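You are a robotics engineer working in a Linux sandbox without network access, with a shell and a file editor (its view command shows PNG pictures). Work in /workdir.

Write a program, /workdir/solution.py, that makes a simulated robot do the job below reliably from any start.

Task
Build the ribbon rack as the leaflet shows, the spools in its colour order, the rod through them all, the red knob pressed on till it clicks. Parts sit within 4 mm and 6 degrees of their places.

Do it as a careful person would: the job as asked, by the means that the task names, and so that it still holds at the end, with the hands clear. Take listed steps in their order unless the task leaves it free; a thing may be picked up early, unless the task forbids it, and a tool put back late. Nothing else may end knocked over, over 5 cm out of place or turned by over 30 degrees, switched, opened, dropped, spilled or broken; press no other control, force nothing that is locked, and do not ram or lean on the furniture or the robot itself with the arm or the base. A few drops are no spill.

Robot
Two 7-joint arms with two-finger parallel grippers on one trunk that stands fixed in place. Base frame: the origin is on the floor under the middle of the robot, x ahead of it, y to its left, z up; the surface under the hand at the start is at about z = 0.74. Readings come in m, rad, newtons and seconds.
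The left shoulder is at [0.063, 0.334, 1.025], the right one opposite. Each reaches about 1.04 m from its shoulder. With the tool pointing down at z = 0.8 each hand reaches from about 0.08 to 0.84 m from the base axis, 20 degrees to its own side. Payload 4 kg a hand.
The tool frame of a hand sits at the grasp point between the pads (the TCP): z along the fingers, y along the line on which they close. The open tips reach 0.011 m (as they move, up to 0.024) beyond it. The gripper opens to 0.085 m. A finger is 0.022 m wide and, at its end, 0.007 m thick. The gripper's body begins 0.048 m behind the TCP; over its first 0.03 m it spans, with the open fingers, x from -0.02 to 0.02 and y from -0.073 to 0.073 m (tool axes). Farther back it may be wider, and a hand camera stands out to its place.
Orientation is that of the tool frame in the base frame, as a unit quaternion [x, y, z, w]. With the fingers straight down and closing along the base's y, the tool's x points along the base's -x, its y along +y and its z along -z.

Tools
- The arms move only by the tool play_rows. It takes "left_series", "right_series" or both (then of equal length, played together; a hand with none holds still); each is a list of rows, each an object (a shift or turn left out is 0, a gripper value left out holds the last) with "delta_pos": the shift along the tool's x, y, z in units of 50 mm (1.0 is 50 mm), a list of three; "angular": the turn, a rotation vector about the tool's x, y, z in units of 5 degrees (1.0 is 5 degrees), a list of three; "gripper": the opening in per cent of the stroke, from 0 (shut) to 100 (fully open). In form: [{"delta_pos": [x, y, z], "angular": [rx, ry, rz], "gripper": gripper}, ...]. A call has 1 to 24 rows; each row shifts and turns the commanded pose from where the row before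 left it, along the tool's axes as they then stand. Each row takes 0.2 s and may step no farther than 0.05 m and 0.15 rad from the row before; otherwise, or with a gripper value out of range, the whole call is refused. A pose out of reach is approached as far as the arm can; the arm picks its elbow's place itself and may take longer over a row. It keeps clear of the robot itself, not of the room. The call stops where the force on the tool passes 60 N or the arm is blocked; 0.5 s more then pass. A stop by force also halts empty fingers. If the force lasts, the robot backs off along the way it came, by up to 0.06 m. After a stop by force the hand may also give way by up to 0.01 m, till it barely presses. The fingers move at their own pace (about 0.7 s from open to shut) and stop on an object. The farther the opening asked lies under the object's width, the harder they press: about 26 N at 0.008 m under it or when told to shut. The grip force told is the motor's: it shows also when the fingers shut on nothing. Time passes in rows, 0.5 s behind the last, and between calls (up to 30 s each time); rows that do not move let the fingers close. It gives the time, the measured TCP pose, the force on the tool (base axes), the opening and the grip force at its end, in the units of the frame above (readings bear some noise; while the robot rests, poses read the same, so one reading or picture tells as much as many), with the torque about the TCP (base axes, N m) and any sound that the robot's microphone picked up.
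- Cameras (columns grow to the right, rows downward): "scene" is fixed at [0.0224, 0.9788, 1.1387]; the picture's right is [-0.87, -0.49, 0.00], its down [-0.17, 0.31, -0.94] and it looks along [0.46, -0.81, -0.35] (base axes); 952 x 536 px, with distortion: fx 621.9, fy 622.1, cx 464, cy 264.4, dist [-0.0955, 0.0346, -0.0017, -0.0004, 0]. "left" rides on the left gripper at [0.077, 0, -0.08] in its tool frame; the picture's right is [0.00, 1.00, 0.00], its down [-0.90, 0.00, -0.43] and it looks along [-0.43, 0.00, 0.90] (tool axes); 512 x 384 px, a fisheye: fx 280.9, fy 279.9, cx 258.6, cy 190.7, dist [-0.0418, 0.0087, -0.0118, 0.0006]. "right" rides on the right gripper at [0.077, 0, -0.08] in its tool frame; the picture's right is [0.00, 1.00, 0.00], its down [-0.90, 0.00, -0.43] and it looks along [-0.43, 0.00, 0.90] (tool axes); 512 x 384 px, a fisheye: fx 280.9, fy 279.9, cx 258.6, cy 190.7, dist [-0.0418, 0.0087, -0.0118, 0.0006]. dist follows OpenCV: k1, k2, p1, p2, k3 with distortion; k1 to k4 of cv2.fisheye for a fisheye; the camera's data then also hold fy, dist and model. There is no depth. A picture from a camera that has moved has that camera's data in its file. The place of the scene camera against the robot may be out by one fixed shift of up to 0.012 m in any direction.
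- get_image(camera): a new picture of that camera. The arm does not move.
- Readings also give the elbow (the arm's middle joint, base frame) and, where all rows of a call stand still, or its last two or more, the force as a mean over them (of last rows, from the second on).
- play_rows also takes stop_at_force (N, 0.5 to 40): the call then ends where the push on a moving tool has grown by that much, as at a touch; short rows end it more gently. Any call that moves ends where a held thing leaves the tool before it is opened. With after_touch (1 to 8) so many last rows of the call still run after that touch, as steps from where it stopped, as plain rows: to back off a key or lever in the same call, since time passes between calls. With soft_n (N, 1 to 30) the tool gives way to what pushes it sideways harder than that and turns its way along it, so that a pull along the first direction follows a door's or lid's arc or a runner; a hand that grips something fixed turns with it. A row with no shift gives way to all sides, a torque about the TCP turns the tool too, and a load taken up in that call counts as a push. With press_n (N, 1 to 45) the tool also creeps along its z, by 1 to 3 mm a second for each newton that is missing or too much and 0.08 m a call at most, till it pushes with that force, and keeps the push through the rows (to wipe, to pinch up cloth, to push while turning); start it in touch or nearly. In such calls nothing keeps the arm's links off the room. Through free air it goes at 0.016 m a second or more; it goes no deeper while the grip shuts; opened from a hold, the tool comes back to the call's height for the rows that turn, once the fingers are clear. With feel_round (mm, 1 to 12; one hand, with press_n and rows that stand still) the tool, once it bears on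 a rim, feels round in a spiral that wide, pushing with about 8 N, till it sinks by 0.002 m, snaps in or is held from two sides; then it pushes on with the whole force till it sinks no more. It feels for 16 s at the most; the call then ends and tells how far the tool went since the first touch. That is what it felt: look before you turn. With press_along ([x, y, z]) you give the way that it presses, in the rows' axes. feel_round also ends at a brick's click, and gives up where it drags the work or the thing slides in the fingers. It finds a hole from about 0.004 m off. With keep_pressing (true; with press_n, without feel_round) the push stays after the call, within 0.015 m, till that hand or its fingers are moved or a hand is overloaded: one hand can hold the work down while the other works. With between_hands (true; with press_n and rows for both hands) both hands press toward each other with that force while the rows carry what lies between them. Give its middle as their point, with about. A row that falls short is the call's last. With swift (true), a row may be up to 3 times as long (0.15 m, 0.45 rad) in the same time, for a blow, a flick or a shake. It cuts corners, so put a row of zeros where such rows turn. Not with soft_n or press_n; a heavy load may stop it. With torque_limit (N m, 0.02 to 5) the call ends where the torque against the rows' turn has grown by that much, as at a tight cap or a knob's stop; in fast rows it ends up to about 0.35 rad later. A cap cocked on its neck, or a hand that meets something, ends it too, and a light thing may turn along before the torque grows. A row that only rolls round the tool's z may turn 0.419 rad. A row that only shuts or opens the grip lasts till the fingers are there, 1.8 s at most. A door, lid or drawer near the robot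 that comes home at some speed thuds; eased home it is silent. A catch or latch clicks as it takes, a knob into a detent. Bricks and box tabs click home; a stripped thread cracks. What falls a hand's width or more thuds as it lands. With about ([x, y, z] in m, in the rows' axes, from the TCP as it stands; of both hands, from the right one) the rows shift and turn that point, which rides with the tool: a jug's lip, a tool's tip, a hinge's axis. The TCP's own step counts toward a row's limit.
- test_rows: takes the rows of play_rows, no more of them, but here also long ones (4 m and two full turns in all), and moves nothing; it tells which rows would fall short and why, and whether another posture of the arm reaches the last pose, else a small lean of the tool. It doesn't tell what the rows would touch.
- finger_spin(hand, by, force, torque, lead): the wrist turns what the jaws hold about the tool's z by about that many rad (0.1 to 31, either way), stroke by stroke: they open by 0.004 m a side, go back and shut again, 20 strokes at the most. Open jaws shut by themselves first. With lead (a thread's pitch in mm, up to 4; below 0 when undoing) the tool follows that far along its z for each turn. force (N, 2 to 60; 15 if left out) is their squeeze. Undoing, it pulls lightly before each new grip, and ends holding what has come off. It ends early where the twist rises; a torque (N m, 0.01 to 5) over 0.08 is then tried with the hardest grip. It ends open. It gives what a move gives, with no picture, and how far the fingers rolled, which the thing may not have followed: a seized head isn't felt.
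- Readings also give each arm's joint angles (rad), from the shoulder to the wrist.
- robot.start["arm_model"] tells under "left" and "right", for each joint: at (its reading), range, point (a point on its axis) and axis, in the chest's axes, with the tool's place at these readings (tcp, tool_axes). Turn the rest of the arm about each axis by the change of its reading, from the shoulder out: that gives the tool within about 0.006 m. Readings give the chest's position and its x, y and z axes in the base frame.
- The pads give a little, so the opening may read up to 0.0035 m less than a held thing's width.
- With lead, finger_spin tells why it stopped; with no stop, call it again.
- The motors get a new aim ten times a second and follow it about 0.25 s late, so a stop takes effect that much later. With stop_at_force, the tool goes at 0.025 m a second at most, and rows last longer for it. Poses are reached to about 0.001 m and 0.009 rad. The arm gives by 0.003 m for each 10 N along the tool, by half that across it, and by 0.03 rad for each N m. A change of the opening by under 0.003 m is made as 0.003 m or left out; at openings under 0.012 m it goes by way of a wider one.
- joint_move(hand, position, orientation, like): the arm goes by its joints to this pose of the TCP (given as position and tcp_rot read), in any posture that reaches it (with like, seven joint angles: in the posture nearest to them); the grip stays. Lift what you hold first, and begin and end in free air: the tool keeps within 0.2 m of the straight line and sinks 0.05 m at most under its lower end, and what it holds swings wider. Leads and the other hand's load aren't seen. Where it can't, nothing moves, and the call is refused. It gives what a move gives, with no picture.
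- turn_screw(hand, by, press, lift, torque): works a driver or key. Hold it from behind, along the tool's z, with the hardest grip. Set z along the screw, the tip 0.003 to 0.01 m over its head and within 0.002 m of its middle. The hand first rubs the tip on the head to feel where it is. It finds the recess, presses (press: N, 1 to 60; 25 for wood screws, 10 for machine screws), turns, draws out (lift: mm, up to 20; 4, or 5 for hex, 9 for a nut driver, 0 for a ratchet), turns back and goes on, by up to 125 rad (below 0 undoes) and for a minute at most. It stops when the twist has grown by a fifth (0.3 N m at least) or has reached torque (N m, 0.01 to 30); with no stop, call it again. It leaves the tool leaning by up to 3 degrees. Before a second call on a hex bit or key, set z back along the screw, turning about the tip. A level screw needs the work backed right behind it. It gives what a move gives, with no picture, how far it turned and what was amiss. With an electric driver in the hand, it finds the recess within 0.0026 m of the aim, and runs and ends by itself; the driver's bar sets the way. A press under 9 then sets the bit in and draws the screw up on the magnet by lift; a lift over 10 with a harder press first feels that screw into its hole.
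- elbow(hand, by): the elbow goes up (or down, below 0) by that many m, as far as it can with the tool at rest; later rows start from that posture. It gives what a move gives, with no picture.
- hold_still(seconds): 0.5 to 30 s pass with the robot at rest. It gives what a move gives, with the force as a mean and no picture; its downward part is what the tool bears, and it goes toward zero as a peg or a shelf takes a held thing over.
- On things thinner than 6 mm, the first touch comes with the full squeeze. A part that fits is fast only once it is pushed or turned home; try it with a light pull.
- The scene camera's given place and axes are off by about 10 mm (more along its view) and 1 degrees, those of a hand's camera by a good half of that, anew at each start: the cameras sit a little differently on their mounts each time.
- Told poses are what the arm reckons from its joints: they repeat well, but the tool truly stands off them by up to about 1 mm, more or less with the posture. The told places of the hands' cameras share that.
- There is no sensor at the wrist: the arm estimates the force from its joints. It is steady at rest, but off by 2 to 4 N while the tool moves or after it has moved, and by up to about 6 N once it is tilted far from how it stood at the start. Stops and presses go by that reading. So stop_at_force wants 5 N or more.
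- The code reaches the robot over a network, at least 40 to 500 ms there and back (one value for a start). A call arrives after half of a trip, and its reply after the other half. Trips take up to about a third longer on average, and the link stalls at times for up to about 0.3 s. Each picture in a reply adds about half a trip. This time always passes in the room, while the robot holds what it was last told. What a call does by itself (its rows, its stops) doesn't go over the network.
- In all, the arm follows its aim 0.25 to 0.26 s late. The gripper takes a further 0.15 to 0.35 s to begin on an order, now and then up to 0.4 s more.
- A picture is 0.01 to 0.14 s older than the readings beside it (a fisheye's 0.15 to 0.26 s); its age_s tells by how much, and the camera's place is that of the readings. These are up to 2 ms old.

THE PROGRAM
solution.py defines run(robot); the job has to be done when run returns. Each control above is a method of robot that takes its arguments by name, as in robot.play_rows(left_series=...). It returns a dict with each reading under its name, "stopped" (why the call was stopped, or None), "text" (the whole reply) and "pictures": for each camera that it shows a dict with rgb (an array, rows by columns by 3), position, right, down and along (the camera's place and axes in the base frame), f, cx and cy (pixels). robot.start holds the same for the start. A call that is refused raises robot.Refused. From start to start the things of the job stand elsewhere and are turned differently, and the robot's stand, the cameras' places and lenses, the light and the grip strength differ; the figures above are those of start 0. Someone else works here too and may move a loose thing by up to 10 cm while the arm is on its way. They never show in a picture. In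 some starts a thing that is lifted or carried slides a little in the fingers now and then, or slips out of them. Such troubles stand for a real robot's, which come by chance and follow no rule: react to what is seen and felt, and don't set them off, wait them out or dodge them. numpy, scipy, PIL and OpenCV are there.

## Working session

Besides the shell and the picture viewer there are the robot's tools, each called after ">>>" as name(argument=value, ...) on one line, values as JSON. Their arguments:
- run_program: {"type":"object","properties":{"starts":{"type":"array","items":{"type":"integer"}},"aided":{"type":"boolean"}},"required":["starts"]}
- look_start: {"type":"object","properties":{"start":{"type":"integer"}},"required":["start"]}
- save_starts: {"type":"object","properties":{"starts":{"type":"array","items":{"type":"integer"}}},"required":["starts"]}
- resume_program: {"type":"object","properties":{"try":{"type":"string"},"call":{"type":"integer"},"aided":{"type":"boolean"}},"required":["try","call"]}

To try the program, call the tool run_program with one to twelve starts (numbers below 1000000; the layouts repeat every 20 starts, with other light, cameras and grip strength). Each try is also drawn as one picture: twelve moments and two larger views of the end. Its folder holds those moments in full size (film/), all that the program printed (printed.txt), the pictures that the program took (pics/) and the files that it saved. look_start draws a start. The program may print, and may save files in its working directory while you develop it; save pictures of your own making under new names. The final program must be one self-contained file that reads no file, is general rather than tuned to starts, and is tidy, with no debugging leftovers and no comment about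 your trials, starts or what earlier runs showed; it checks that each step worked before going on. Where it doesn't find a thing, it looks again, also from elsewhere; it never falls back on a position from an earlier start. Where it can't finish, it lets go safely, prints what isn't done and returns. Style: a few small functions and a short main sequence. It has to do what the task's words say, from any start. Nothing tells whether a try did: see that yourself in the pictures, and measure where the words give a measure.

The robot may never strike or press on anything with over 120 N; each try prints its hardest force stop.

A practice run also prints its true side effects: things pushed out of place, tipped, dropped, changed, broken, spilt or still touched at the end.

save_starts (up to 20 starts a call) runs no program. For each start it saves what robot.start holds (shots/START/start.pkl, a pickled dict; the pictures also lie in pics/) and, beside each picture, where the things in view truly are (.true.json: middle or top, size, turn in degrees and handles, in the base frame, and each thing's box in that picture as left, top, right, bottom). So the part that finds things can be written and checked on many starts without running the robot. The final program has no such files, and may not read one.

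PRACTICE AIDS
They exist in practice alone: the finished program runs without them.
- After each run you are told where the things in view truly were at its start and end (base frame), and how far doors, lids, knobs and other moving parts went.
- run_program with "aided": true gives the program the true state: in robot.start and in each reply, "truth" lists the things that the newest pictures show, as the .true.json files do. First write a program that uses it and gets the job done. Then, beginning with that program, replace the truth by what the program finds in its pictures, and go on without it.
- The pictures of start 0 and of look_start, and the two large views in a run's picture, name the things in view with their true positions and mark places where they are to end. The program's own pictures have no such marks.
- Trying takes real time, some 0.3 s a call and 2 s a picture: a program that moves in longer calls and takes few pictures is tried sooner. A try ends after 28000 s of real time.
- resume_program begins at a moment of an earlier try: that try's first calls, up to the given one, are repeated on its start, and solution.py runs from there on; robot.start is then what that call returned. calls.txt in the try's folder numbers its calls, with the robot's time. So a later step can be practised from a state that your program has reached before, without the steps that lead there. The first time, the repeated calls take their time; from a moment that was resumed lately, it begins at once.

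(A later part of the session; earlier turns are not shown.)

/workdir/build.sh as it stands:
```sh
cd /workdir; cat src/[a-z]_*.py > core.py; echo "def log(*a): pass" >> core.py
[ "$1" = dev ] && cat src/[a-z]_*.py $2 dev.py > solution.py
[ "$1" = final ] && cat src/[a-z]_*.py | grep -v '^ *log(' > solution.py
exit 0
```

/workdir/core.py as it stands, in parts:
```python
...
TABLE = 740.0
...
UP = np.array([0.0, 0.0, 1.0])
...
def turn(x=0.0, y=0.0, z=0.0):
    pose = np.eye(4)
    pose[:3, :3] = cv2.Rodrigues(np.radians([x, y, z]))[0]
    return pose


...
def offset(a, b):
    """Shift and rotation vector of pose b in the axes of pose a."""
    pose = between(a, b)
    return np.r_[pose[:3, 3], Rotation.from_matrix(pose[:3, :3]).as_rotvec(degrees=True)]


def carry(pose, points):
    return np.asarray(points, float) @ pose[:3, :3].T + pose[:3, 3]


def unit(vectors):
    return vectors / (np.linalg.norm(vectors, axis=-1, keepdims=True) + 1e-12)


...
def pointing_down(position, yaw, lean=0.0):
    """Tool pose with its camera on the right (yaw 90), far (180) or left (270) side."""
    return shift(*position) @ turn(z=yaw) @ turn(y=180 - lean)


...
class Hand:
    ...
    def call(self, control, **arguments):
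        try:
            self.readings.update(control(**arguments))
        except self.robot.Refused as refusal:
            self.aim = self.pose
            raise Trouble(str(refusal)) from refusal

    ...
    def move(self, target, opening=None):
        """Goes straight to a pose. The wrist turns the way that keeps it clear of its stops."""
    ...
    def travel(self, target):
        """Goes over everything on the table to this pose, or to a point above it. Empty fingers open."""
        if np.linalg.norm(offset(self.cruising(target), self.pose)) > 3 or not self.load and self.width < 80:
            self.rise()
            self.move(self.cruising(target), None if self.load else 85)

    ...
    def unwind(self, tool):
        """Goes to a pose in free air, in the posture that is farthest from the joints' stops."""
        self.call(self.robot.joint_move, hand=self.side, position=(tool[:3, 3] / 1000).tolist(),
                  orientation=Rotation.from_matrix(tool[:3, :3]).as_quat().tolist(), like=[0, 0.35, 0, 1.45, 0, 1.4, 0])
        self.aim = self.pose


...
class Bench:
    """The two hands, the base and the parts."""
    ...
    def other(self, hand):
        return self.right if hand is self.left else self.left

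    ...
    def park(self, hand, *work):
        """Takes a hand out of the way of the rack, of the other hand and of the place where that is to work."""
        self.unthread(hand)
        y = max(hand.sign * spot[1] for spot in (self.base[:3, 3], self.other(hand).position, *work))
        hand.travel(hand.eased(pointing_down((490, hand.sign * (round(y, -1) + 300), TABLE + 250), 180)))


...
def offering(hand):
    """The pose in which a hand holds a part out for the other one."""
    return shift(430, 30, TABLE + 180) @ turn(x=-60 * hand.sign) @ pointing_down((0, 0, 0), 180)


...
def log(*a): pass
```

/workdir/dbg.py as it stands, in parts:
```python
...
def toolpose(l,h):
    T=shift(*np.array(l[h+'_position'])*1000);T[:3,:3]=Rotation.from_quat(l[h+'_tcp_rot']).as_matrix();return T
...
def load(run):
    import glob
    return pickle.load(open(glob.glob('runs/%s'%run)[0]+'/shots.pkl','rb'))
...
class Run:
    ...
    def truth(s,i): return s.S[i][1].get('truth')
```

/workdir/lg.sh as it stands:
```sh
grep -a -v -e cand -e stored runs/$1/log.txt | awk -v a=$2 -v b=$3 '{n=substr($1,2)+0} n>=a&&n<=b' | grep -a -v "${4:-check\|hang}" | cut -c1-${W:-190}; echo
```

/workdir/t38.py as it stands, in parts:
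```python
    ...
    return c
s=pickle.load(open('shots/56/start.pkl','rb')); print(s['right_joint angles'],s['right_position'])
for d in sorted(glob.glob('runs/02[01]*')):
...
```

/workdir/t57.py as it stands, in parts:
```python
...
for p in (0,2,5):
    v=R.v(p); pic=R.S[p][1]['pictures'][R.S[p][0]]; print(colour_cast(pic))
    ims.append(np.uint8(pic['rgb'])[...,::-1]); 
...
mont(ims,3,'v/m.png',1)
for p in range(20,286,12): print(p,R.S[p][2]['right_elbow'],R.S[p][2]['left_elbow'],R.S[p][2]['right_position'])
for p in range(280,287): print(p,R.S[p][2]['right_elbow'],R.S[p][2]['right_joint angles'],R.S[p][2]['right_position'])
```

View /workdir/v/m.png

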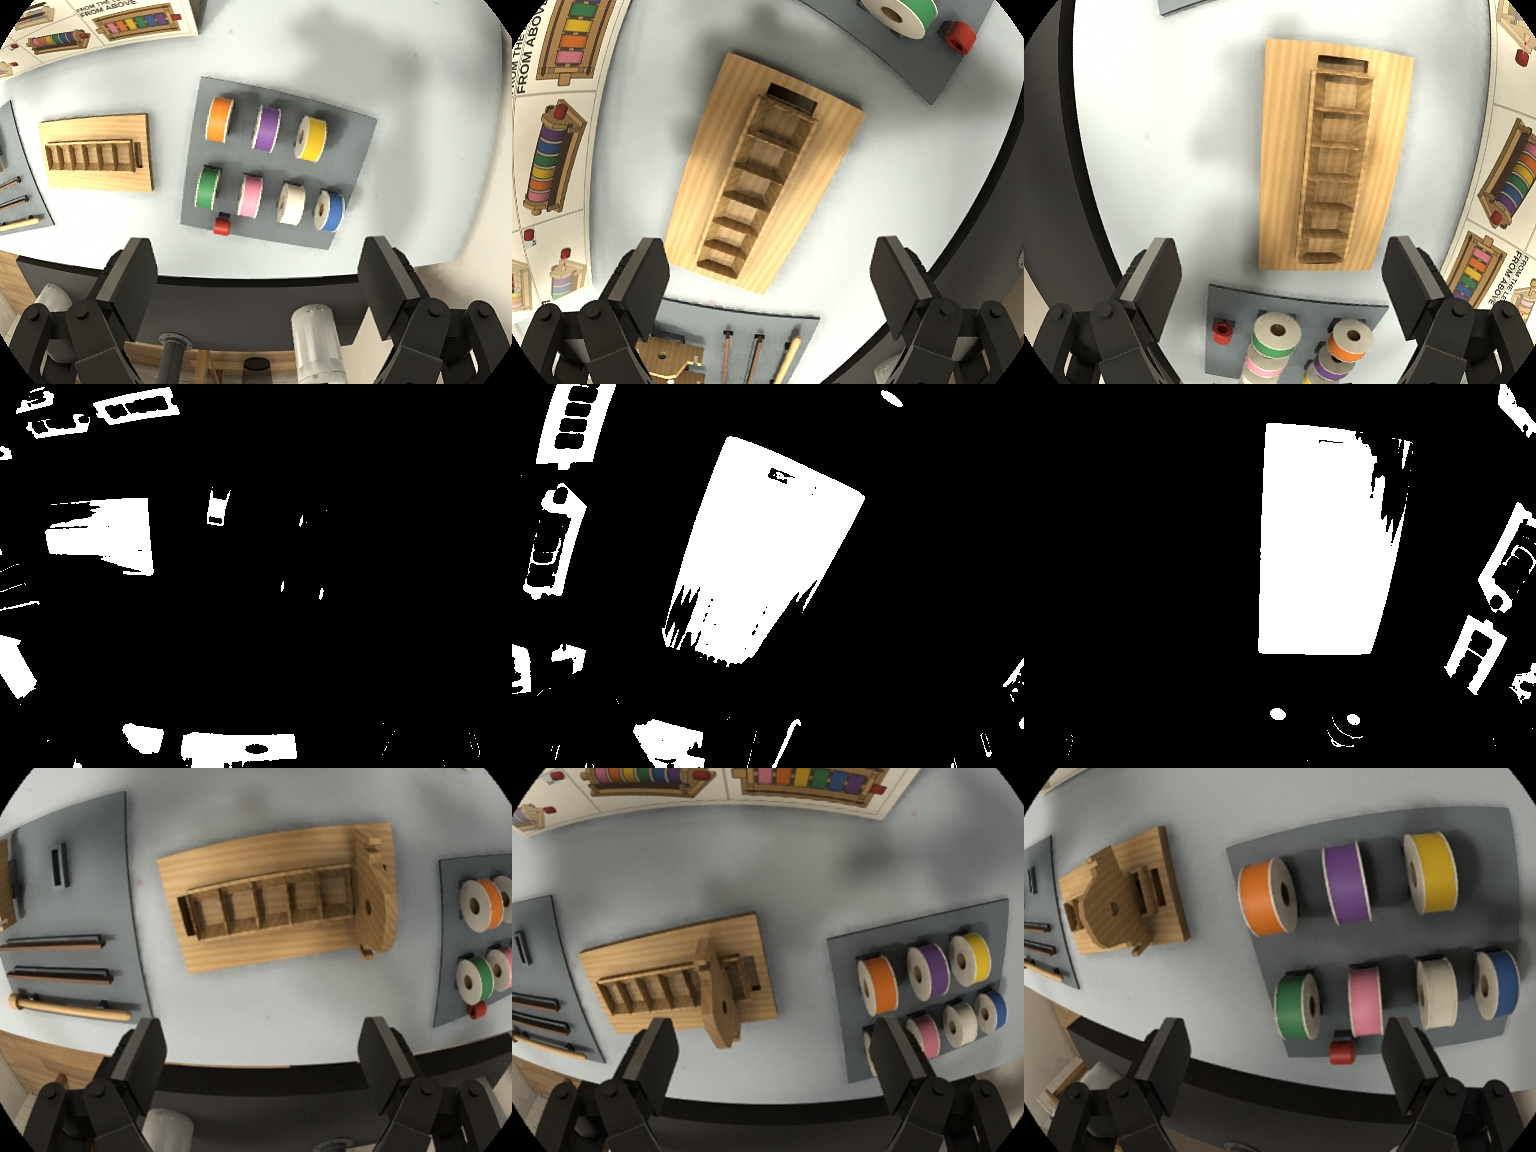

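View /workdir/runs/029_start72/film.png

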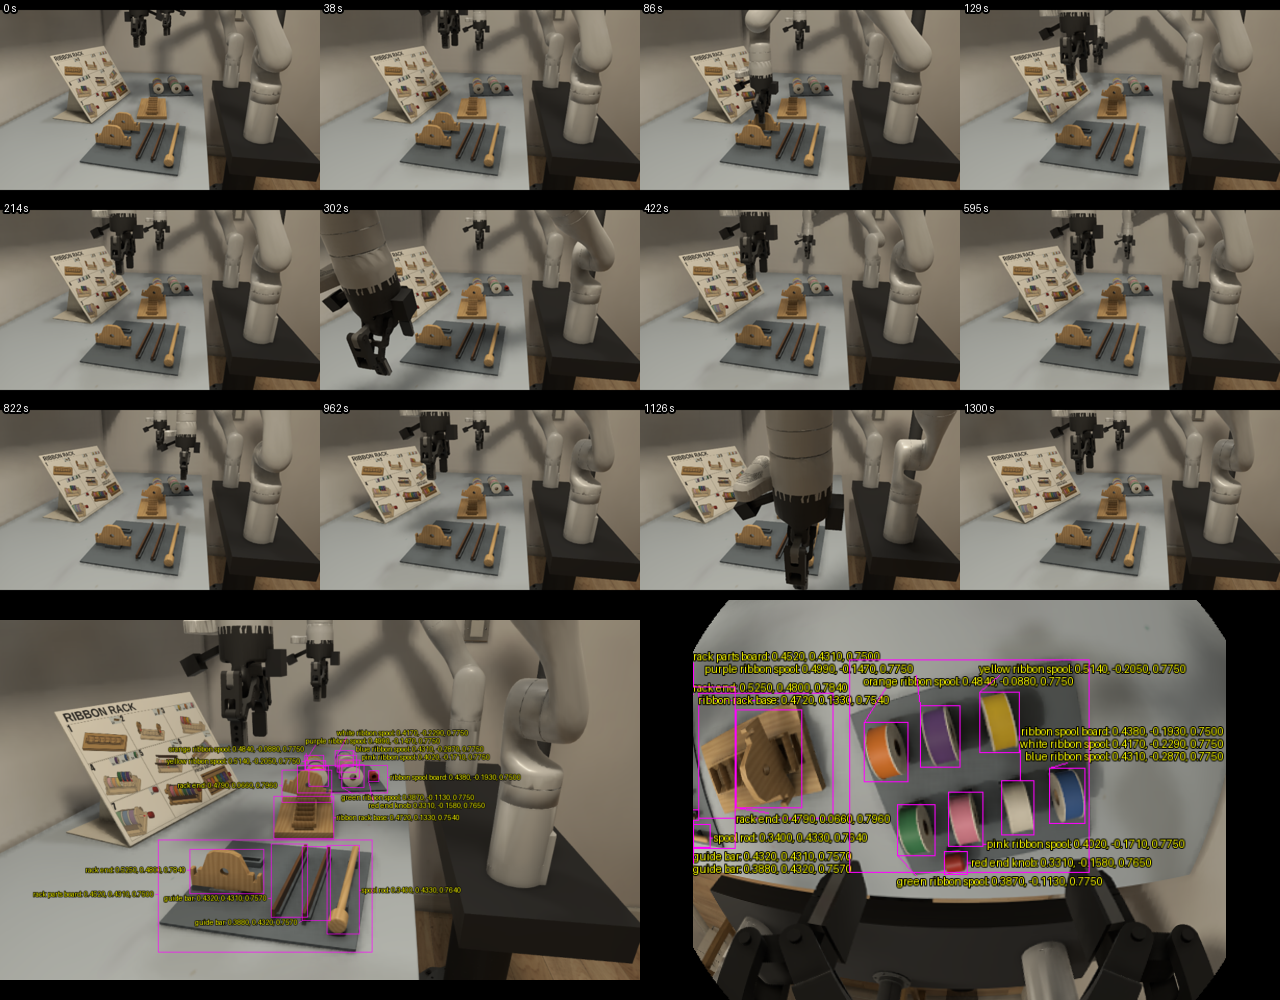

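```bash
cd /workdir && cat > t58.py <<'E'
from t51 import *
import glob,json
for d in sorted(glob.glob('runs/02[189]*')):
    R=Run(d[5:]); by=[t for t in R.truth(0) if 'base' in t['name']][0]['centre'][1]*1000
    r=np.array([s[2]['right_elbow'][1]*1000-by for s in R.S]); l=np.array([s[2]['left_elbow'][1]*1000-by for s in R.S])
    q=np.array([[s[2][h+'_joint angles'][2] for h in('left','right')] for s in R.S])
    print(d[5:].replace('start',''),round(by),round(r.min()),r.argmin(),round(l.max()),abs(q).max(0),end=' | ')
print()
out=[]
for d in sorted(glob.glob('shots/*')):
    s=pickle.load(open(d+'/start.pkl','rb'))
    for h in('left','right'):
        im=np.asarray(s['pictures'][h]['rgb']); out.append((round(np.percentile(im[...,1],85)),round((im[...,0]>248).mean()*100),d[6:]+h[0]))
out.sort(); print(len(out),out[:5],out[-14:])
E
OMP_NUM_THREADS=1 python t58.py
```

```text
021_47 60 -536 32 393 [0.68 0.92] | 021_48 70 -486 32 360 [0.74 0.66] | 021_49 39 -540 32 379 [0.76 1.02] | 021_50 110 -522 32 346 [0.71 0.8 ] | 021_51 72 -547 32 363 [0.65 1.01] | 021_52 133 -516 32 334 [0.86 0.54] | 021_53 64 -397 6 270 [0.15 0.6 ] | 021_54 62 -574 38 399 [0.49 1.08] | 021_55 107 -516 32 366 [0.56 0.71] | 021_56 11 -564 6 324 [0.14 2.31] | 021_57 56 -466 32 422 [0.65 0.53] | 021_58 24 -545 32 387 [0.81 1.05] | 028_1020 185 -560 32 318 [0.73 0.6 ] | 028_53 64 -496 32 400 [0.56 0.48] | 028_56 11 -646 190 601 [1.01 1.3 ] | 028_59 71 -497 32 394 [0.5  0.49] | 028_60 185 -557 32 320 [1.09 0.65] | 028_61 71 -502 32 397 [0.49 0.63] | 028_62 20 -470 125 391 [0.65 0.75] | 028_63 176 -678 35 350 [0.75 1.16] | 028_64 62 -480 32 468 [1.05 0.58] | 028_65 69 -490 32 386 [0.58 0.62] | 028_66 75 -527 46 437 [0.45 0.7 ] | 028_67 60 -491 32 405 [0.55 0.58] | 029_68 70 -467 38 400 [0.74 0.55] | 029_69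 39 -451 32 382 [0.88 0.6 ] | 029_70 110 -498 32 346 [0.72 1.09] | 029_71 72 -579 30 370 [0.66 1.19] | 029_72 133 -699 252 520 [0.99 1.3 ] | 029_73 64 -565 25 404 [0.78 1.15] | 029_74 62 -487 48 284 [0.03 1.15] | 029_75 107 -491 32 350 [0.74 0.54] | 029_76 11 -518 48 415 [0.69 1.18] | 029_77 56 -556 41 406 [0.48 1.15] | 
204 [(121, 0, '17r'), (129, 0, '1020r'), (131, 0, '1065r'), (133, 0, '1045r'), (135, 0, '1071r')] [(211, 5, '13r'), (212, 2, '17l'), (212, 5, '1021l'), (214, 2, '1054l'), (216, 0, '1057l'), (216, 5, '12r'), (218, 0, '1040l'), (220, 4, '1025l'), (224, 2, '56l'), (225, 8, '1039l'), (227, 8, '1072l'), (234, 10, '1032l'), (242, 6, '1019l'), (253, 21, '1059r')]
```

```bash
cd /workdir && cat > t59.py <<'E'
from t51 import *
def sw(l,h):
    T=toolpose(l,h); sh=np.array([62,334*(1 if h=='left' else -1),1025.]); side=unit(np.cross(UP,carry(T,(0,0,-310))-sh)); return (np.array(l[h+'_elbow'])*1000-sh)@side
for run in ['028_start63','029_start71','028_start60','029_start72']:
    R=Run(run)
    for h in ('right','left'): print(run,h,' '.join('%d'%(sw(s[2],h)/10) for s in R.S[:120:2]))
E
OMP_NUM_THREADS=1 python t59.py
```

```text
028_start63 right 0 1 -4 -1 -1 -1 -1 -1 -1 -1 -1 -1 -1 -1 -1 -1 -4 -2 -24 -5 -6 -6 -5 -6 -6 -7 -17 -4 -4 -14 -5 -15 -8 -6 -15 -7 -3 -9 -8 -16 -8 -8 -6 -9 -8 -8 -8 -8 -8 -6 -9 -8 -8 -5 -5 -8 -8 -8 -8 -8
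028_start63 left 0 0 0 0 5 -5 0 -1 -2 -1 -1 -1 0 0 -2 -2 -2 -2 0 -2 -2 -2 -2 -2 -2 -2 -2 -2 -2 -2 -2 -2 -2 -2 -2 -2 -2 -2 -2 -2 -2 -7 -8 -8 -1 -7 -6 -3 -10 -11 -11 -9 -10 -9 -9 -10 -10 -9 -9 -9
029_start71 right -1 2 -8 -1 -1 -1 -1 -1 -2 -1 -3 -4 -4 -2 -4 -24 -9 -7 -7 -7 -7 -7 -7 -9 -7 -9 -7 -13 -11 -6 -15 -6 -1 -12 -6 -13 -6 0 -12 -5 -13 -5 -3 -5 -4 -3 -3 -4 -3 -3 -2 -3 -4 -4 -4 -4 -4 -4 -9 -9
029_start71 left 0 0 0 0 6 -5 0 -2 -2 -2 -3 -3 -3 0 -2 0 -2 -2 -1 -2 -1 -2 -2 -2 -2 -3 -3 -3 -3 -3 -3 -3 -3 -3 -3 -3 -3 -3 -3 -3 -3 -3 -5 -8 -8 -1 -7 -7 -1 -8 -8 -8 -8 -7 -6 -6 -5 -4 -4 -4
028_start60 right 0 2 -5 -2 -2 -2 -2 -2 -2 -2 -1 -2 -2 -2 -2 -2 -2 -7 -2 -9 -5 -3 -9 -3 -2 -9 -3 -7 -8 -2 -9 -2 -3 -3 -3 -2 -2 -2 -2 -2 -2 -2 -2 -2 -2 -2 0 -2 -2 -2 -2 -2 -1 -2 -8 -9 -1
028_start60 left 0 0 0 0 4 -5 0 -2 -3 -2 -2 -2 -5 -3 -2 -4 -4 -4 -5 -4 -4 -4 -4 -4 -4 -4 -4 -4 -4 -4 -4 -4 -2 -9 -9 -2 -2 -9 0 -7 -13 -13 -6 -14 -9 -14 -12 -12 -13 -12 -12 -12 -4 -3 -3 -7 -3
029_start72 right 0 2 -6 -2 -2 -2 -2 -2 -2 -2 -2 -5 -1 -1 -5 -1 -2 -5 -3 -4 -3 -5 -3 -7 -6 -3 -8 -5 -3 -4 -5 -5 -5 -3 -8 -6 -7 -10 -4 -4 -9 -6 -5 -7 -5 -6 -6 -4 -6 -6 -6 -6 -6 -4 -7 -6 -4 -7 -3 -4
029_start72 left 0 0 0 0 5 -5 0 -2 -2 -2 -3 -3 -3 -3 -3 -3 -3 -3 -3 -3 -3 -3 -2 -2 -2 -2 -2 -1 -2 -2 -2 0 -2 0 0 0 0 0 0 0 0 0 0 0 0 0 1 0 1 0 0 0 0 1 1 1 1 1 1 1
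```

```bash
cd /workdir && cat > elb.py <<'E'


def run(robot):
    bench = Bench(robot)
    for hand in bench.hands:
        hand.unwind(bench.first_base @ pointing_down((0, 290 * hand.sign, 300), 180))
    for hand in bench.hands:
        def say(what):
            log(hand.side, what, 1000 * np.array(hand.readings[hand.side + '_elbow']), np.array(hand.readings[hand.side + '_joint angles']), offset(hand.aim, hand.pose), hand.readings['clock'])
        pose = offering(hand); down = pointing_down(pose[:3, 3], 180)
        bench.park(bench.other(hand), pose[:3, 3])
        hand.travel(down); say('down')
        hand.move(pose); say('offer by rows')
        hand.call(robot.elbow, hand=hand.side, by=0.3); say('elbow up')
        bench.park(hand); say('parked')
        hand.unwind(down); say('down')
        hand.unwind(pose); say('offer by joints')
        bench.park(hand); say('parked')
        look = pointing_down((380, 80 + hand.sign * 470, TABLE + 160), 180) @ turn(x=-hand.sign * 15)
        hand.travel(look); say('lookout by rows')
        hand.call(robot.elbow, hand=hand.side, by=0.3); say('elbow up')
        bench.park(hand); say('parked')
        hand.unwind(look); say('lookout by joints')
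        bench.park(hand); say('parked')
E
sh build.sh dev elb.py
```

```text
(no output)
```

>>> run_program(starts=[16], aided=true)

```text
start 16: the program ran to its end; ended at 83 s after 28 calls; force stops 0; side effects: none; picture: runs/030_start16/film.png
truly, at the start (base frame, m): ribbon rack base middle [0.488, 0.011, 0.754], turned -87.0 degrees; rack end middle [0.498, 0.409, 0.784], turned -67.0 degrees; guide bar middle [0.433, 0.327, 0.757], turned -67.0 degrees; rack end middle [0.537, 0.317, 0.784], turned -67.0 degrees; guide bar middle [0.393, 0.31, 0.757], turned -67.0 degrees; pink ribbon spool middle [0.39, -0.277, 0.775], turned -160.0 degrees; orange ribbon spool middle [0.463, -0.186, 0.775], turned -160.0 degrees; yellow ribbon spool middle [0.505, -0.299, 0.775], turned -160.0 degrees; green ribbon spool middle [0.37, -0.221, 0.775], turned -160.0 degrees; blue ribbon spool middle [0.432, -0.39, 0.775], turned -160.0 degrees; purple ribbon spool middle [0.484, -0.243, 0.775], turned -160.0 degrees; spool rod middle [0.348, 0.291, 0.764], turned -81.0 degrees; red end knob middle [0.318, -0.272, 0.765], turned 111.0 degrees; white ribbon spool middle [0.411, -0.334, 0.775], turned -160.0 degrees; ribbon spool board middle [0.428, -0.295, 0.75], turned -70.0 degrees; ribbon rack leaflet middle [0.757, 0.018, 0.873], turned -91.0 degrees
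truly, at the end (base frame, m): ribbon rack base middle [0.488, 0.011, 0.754], turned -87.0 degrees; rack end middle [0.498, 0.409, 0.784], turned -67.0 degrees; guide bar middle [0.433, 0.327, 0.757], turned -67.0 degrees; rack end middle [0.537, 0.317, 0.784], turned -67.0 degrees; guide bar middle [0.393, 0.31, 0.757], turned -67.0 degrees; pink ribbon spool middle [0.39, -0.277, 0.775], turned -160.0 degrees; orange ribbon spool middle [0.463, -0.186, 0.775], turned -160.0 degrees; yellow ribbon spool middle [0.505, -0.299, 0.775], turned -160.0 degrees; green ribbon spool middle [0.37, -0.221, 0.775], turned -160.0 degrees; blue ribbon spool middle [0.432, -0.39, 0.775], turned -160.0 degrees; purple ribbon spool middle [0.484, -0.243, 0.775], turned -160.0 degrees; spool rod middle [0.348, 0.291, 0.764], turned -81.0 degrees; red end knob middle [0.318, -0.272, 0.765], turned 111.0 degrees; white ribbon spool middle [0.411, -0.334, 0.775], turned -160.0 degrees; rack parts board middle [0.452, 0.335, 0.75], turned -67.0 degrees; ribbon spool board middle [0.428, -0.295, 0.75], turned -70.0 degrees
```

```bash
cd /workdir && cat runs/030_start16/log.txt | cut -c1-170; grep -a "'by'" runs/030_start16/trace.txt | cut -c1-300 | head -2
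```

```text
#4 p-1 right down [242.1 -179.1 1373] [0.71 0.6 -0.09 1.45 0.06 1.09 -0.81] [-0.6 1.3 0.3 -0 0 -0.11] 19.20
#5 p-1 right offer by rows [378.2 -494.1 1247] [-0.45 1.03 -1.13 2.04 -0.65 0.21 0.4] [-0.3 -0.84 1.25 -0.1 -0.61 0.09] 22.20
#6 p-1 right elbow up [311.1 -289.9 1359.9] [0.18 0.65 -0.09 2.07 -1.52 0.95 1.07] [-1 -0.48 1.23 -0.1 -0.57 -0.07] 25.70
#7 p-1 right parked [199.2 -243.1 1411.8] [0.6 0.39 0.51 1.59 -0.21 1.21 -0.04] [1.5 -0.1 -0.6 0.34 -0.11 -0.46] 27.90
#8 p-1 right down [246 -182.1 1372] [0.69 0.6 -0.13 1.45 0.09 1.1 -0.84] [0 0 -0 -0 0 -0] 31.20
#9 p-1 right offer by joints [365.1 -465 1281] [-0.39 0.93 -0.98 2.06 -1.12 0.32 0.83] [0 -0 0 -0 -0 0] 36.90
#10 p-1 right parked [209 -301.9 1417] [0.22 0.37 -0.04 1.58 0.01 1.19 -0.26] [0.6 -0.5 -1.7 0.11 0.23 0.34] 39.10
#11 p-1 right lookout by rows [178.1 -386.8 1424.8] [-0.41 0.32 0.01 2.06 -0.31 0.9 0.63] [0.6 0.08 0.7 -0.05 0.34 -0.04] 41.70
#12 p-1 right elbow up [178.1 -386.8 1424.8] [-0.41 0.32 0.01 2.06 -0.31 0.9 0.63] [0.5 0.11 0.8 -0.05 0.34 -0.04] 42.60
#13 p-1 right parked [210.1 -302 1416.9] [0.22 0.37 -0.04 1.58 0.02 1.19 -0.26] [0.1 0.7 -0 0 -0.11 0.34] 44.60
#14 p-1 right lookout by joints [175 -394.2 1424] [-0.46 0.32 -0.06 2.05 -0.29 0.9 0.61] [0 -0 -0 -0 -0 0] 47.90
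#15 p-1 right parked [213 -308 1415.9] [0.18 0.38 -0.1 1.58 0.04 1.19 -0.29] [0.6 -0.3 1.2 0 0 0.23] 49.80
#17 p-1 left down [231.9 212.9 1390] [0.62 0.52 -0.09 1.6 0.06 1.03 -0.74] [-0.6 -0.2 1.5 0.34 0.23 -0.11] 53.50
#18 p-1 left offer by rows [340 531.1 1265.9] [-0.6 0.97 -1.08 2.08 -0.69 0.34 0.52] [1 0.71 -0.18 0.41 0.14 0.21] 55.70
#19 p-1 left elbow up [311.2 349.9 1361.9] [-0.06 0.64 -0.19 2.1 -1.38 0.95 1.09] [0.3 0.59 -0.57 0.1 0.08 0.31] 58.50
#20 p-1 left parked [205.1 325 1420.1] [0.07 0.35 0.26 1.63 -0.1 1.18 0.21] [0.4 0.4 0.1 -0.11 0 -0.11] 61.20
#21 p-1 left down [226.9 206.9 1391.1] [0.66 0.52 -0.03 1.6 0.03 1.03 -0.71] [0 -0 -0 -0 -0 -0] 64.70
#22 p-1 left offer by joints [332 489.2 1304] [-0.5 0.86 -0.88 2.09 -1.04 0.49 0.84] [0 0 -0 0 0 0] 69.90
#23 p-1 left parked [201.1 375.1 1418.9] [-0.27 0.36 -0.22 1.61 0.09 1.19 0.04] [0.6 1.1 -0.5 0.11 -0.34 -0] 73.30
#24 p-1 left lookout by rows [182 484.1 1396.9] [-0.87 0.49 -0.17 1.77 -0.14 1.06 0.8] [-0.3 -0.14 -0.24 0.07 0.2 0.26] 75.10
#25 p-1 left elbow up [183.1 484 1397] [-0.87 0.49 -0.16 1.77 -0.13 1.06 0.8] [0.4 0.08 -0.7 0.18 -0.03 0.23] 76.00
#26 p-1 left parked [199.2 376.2 1418.9] [-0.28 0.36 -0.23 1.61 0.09 1.18 0.03] [-0.5 0.9 -0.2 0.34 -0.11 -0.11] 77.80
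#27 p-1 left lookout by joints [181.1 487.2 1396] [-0.89 0.49 -0.19 1.77 -0.12 1.06 0.78] [0 -0 -0 -0 -0 -0] 81.60
#28 p-1 left parked [197.9 374.9 1420] [-0.27 0.36 -0.22 1.62 0.09 1.18 0.03] [-0.8 0.2 -0.1 0.23 0.11 -0.23] 83.40
6 t25.7 r [429 31.3 919.8] [0.866, 0.003, -0.004, -0.499] F[0.1, 1.5, -0.1] w0.0851 {'hand': 'right', 'by': 0.3} ['right hand out of reach, approached as far as the arm can: row 1']
12 t42.6 r [380.5 -389.9 899.2] [0.991, 0.0, 0.003, -0.13] F[-0.4, 0.7, 0.2] w0.0851 {'hand': 'right', 'by': 0.3} ['right hand out of reach, approached as far as the arm can: row 1']
```

```bash
cd /workdir && grep -a -e cand -e identify -e shading runs/029_start72/log.txt | awk '{n=substr($1,2)+0} n>=53&&n<=90' | cut -c1-150 | head -20; sh lg.sh 029_start76 478 600 | grep -v -e pull | cut -c1-170; grep -a -h shading runs/029_start7[1367]/log.txt | cut -c1-130
```

```text
#54 p19    cand wood 0.77 0.77 [356 27664 0 0] <472.6 132.7 753.3 h9.80>{ribbon ra [472, 133, 754] y-80.0 t0}
#54 p19    cand wood 0.73 0.71 [666 29992 0 0] <487.1 133.1 774.9 h-169.55>{ribbon ra [472, 133, 754] y-80.0 t0}
#54 p19    cand wood 0.73 0.71 [475 28483 0 0] <481.2 133.0 763.3 h10.37>{ribbon ra [472, 133, 754] y-80.0 t0}
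#54 p19    cand wood 0.75 0.75 [499 28580 0 0] <470.1 131.4 761.3 h-170.23>{ribbon ra [472, 133, 754] y-80.0 t0}
#54 p19    cand wood 0.89 0.65 [5469 31123 0 37276] <547.3 219.1 843.9 h-78.85>{ribbon ra [472, 133, 754] y-80.0 t0}
#61 p22 shading 0.14 -0.12 <464.0 101.3 768.6 h-128.66>{ribbon ra [472, 133, 754] y-80.0 t0}
#61 p22    cand wood 0.45 0.17 [599 1201 0 10593] <682.6 133.8 778.9 h76.69>{ribbon ra [472, 133, 754] y-80.0 t0}
#61 p22    cand wood 0.57 0.26 [446 1245 0 9560] <662.7 -18.5 773.2 h-93.64>{orange ri [484, -88, 775] y-166.0 t90}
#61 p22    cand wood 0.47 0.19 [573 1220 0 10655] <682.7 135.5 779.2 h76.65>{ribbon ra [472, 133, 754] y-80.0 t0}
#61 p22    cand wood 0.20 -0.11 [254 286 0 17313] <698.5 -16.2 784.2 h-51.95>{orange ri [484, -88, 775] y-166.0 t90}
#61 p22    cand wood 0.31 0.00 [904 1305 0 15961] <657.6 -4.3 805.0 h-94.06>{rack end [479, 66, 796] y-81.0 t14}
#61 p22 identify right end 0.57 <662.7 -18.5 773.2 h-93.64>{orange ri [484, -88, 775] y-166.0 t90} [0.98 -0.06 0.19]
#67 p25    cand wood 0.16 0.07 [6041 3449 0 158] <720.8 94.0 781.5 h76.62>{rack end [479, 66, 796] y-81.0 t14}
#67 p25    cand wood 0.14 0.11 [2713 2335 0 0] <677.1 5.3 732.2 h93.59>{rack end [479, 66, 796] y-81.0 t14}
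#67 p25    cand wood 0.14 0.12 [7736 4684 0 0] <718.4 -17.8 813.4 h89.87>{orange ri [484, -88, 775] y-166.0 t90}
#67 p25    cand wood 0.14 0.09 [6664 3638 0 0] <720.7 76.9 778.7 h74.53>{rack end [479, 66, 796] y-81.0 t14}
#67 p25    cand wood 0.13 0.09 [6143 3410 0 965] <731.9 129.6 779.8 h79.18>{ribbon ra [472, 133, 754] y-80.0 t0}
#67 p25 identify right end 0.14 <718.4 -17.8 813.4 h89.87>{orange ri [484, -88, 775] y-166.0 t90} [-1 0 -0.06]
#74 p28 shading 0.21 -0.10 <495.5 47.6 777.9 h95.43>{rack end [479, 66, 796] y-81.0 t14}
#74 p28    cand wood 0.80 0.43 [0 844 0 9243] <757.1 331.7 798.9 h-109.29>{rack end [525, 480, 784] y-91.0 t0}
#480 p120 TROUBLE fit_part knob FORCED DROP 0.71 |spool rod [486, 16, 783] y-177.0 t90; red end kno [335, -177, 753] y-84.0 t90
#482 p121 base 0.96 104 [-0.4 0.11 -0] <487.0 8.4 754.0 h2.52>{ribbon ra [487, 8, 754] y-87.0 t0}
#482 p121 TROUBLE? doubt ['near bar']
#490 p125 identify knob 0.96 <331.7 -176.3 753.7 h-84.31>{red end k [335, -177, 753] y-84.0 t90} [1 0.1 0]
#492 p126 bore 12.00 0.77 <331.9 -176.6 753.7 h-84.04>{red end k [335, -177, 753] y-84.0 t90} [0.99 0.1 0]
#492 p126 grasp knob -1.03 right True 16 [0.5 -4.98 0] -174.31 [-0 -4.66 18.94]
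#494 p127 pick knob 0.73 71 [0.13 0.03 0 0.29] <331.7 -176.4 753.7 h-84.02>{red end k [335, -177, 753] y-84.0 t90}
#496 p128 pick knob 0.74 72 [-0.09 -0.04 -0 -0.2] <331.7 -176.3 753.7 h-84.22>{red end k [335, -177, 753] y-84.0 t90}
#499 p128 gripped right 26.00 [0.19 0.56 0.19 -0.03 0.05 0.05]
#507 p128 gripped left 25.60 [-0.17 -0.04 0.27 0.3 -0.26 0.04]
#508 p129 measure knob [0.6 -0.21 0.34 0.02 4.66 -0.19] [0.2 -0.5 0.08] [43 5 40 0] [49 7 57 0] [0.22 -2.15 -0.06 -4.66 -0 -0.19]
#522 p129 pressed False 11.49 [0.21 -10.33 -0.05 -0.67 -0.14 -0.47] <493.1 -117.3 783.4 h2.13>{red end k [492, -116, 783] y-2.0 t96}
#534 p129 TROUBLE fit_part knob it did not click on |spool rod [487, 16, 783] y-178.0 t90; red end kno [492, -124, 783] y-1.0 t95
#540 p130 base 0.99 95 [-1.35 -0.3 -0.04] <485.8 7.6 754.0 h2.56>{ribbon ra [487, 8, 754] y-87.0 t0}
#554 p133 identify knob 0.94 <347.4 8.3 753.8 h178.58>{red end k [349, 8, 753] y-1.0 t90} [-0.02 -1 0]
#557 p134 bore 12.00 0.19 <346.8 7.8 753.8 h179.40>{red end k [349, 8, 753] y-1.0 t90} [-0.01 -1 0]
#557 p134 grasp knob 4.82 right True 16 [-5 0.12 0] 88.58 [-0 -4.66 18.94]
#560 p135 pick knob 0.80 71 [-0.84 -0.71 0 0.87] <348.3 9.0 753.8 h179.45>{red end k [349, 8, 753] y-1.0 t90}
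#562 p136 pick knob 0.94 72 [0.15 -0.29 0 -0.42] <348.1 9.3 753.8 h179.04>{red end k [349, 8, 753] y-1.0 t90}
#565 p136 gripped right 25.20 [-0.43 -0.19 0.87 0.22 0.18 -0.23]
#576 p136 gripped left 25.60 [0.55 -0.59 0.23 0.24 -0.34 0.1]
#577 p137 measure knob [0.88 -0.8 1.5 0.06 1.71 -0.26] [1.43 0.22 -0.03] [42 4 46 0] [43 6 51 0] [0.83 -1.43 0.15 -1.71 -0.04 -0.26]
#597 p137 pressed True 14.85 [1.19 4.16 0.81 -0.87 -0.16 -0.17] <493.3 -102.9 784.3 h2.36>{red end k [493, -103, 784] y-176.0 t88}

#59 p22 shading 0.19 -0.11 <437.7 8.8 760.5 h51.10>{rack end [453, -46, 764] y93.0 t108}
#83 p27 shading 0.03 -0.08 <409.9 -39.0 773.0 h44.97>{orange ri [435, -120, 775] y-166.0 t90}
#150 p43 shading 0.30 -0.08 <396.5 -28.9 775.5 h-6.12>{rack end [444, -23, 780] y93.0 t0}
#62 p22 shading 0.94 -0.15 <524.5 -42.0 759.9 h179.00>{rack end [525, -43, 763] y81.0 t119}
#134 p38 shading 0.45 -0.09 <479.5 -24.2 778.9 h-44.44>{rack end [525, -30, 780] y81.0 t0}
#141 p41 shading 0.18 -0.07 <503.6 173.7 764.4 h-139.65>{rack end [557, 159, 780] y-99.0 t0}
#62 p22 shading 1.79 -0.21 <484.9 -10.6 774.4 h48.51>{rack end [485, -11, 774] y-69.0 t90}
#132 p38 shading 0.25 -0.08 <442.5 -89.5 778.4 h-45.83>{rack end [493, -85, 780] y93.0 t0}
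#96 p29 shading 0.21 -0.11 <550.7 -41.2 776.0 h-28.45>{rack end [560, -38, 780] y-78.0 t0}
#120 p35 shading 0.92 -0.15 <512.0 155.8 761.5 h6.25>{rack end [511, 157, 765] y102.0 t117}
#127 p38 shading 0.57 -0.13 <510.8 160.5 766.9 h-134.02>{rack end [511, 157, 765] y102.0 t117}
```

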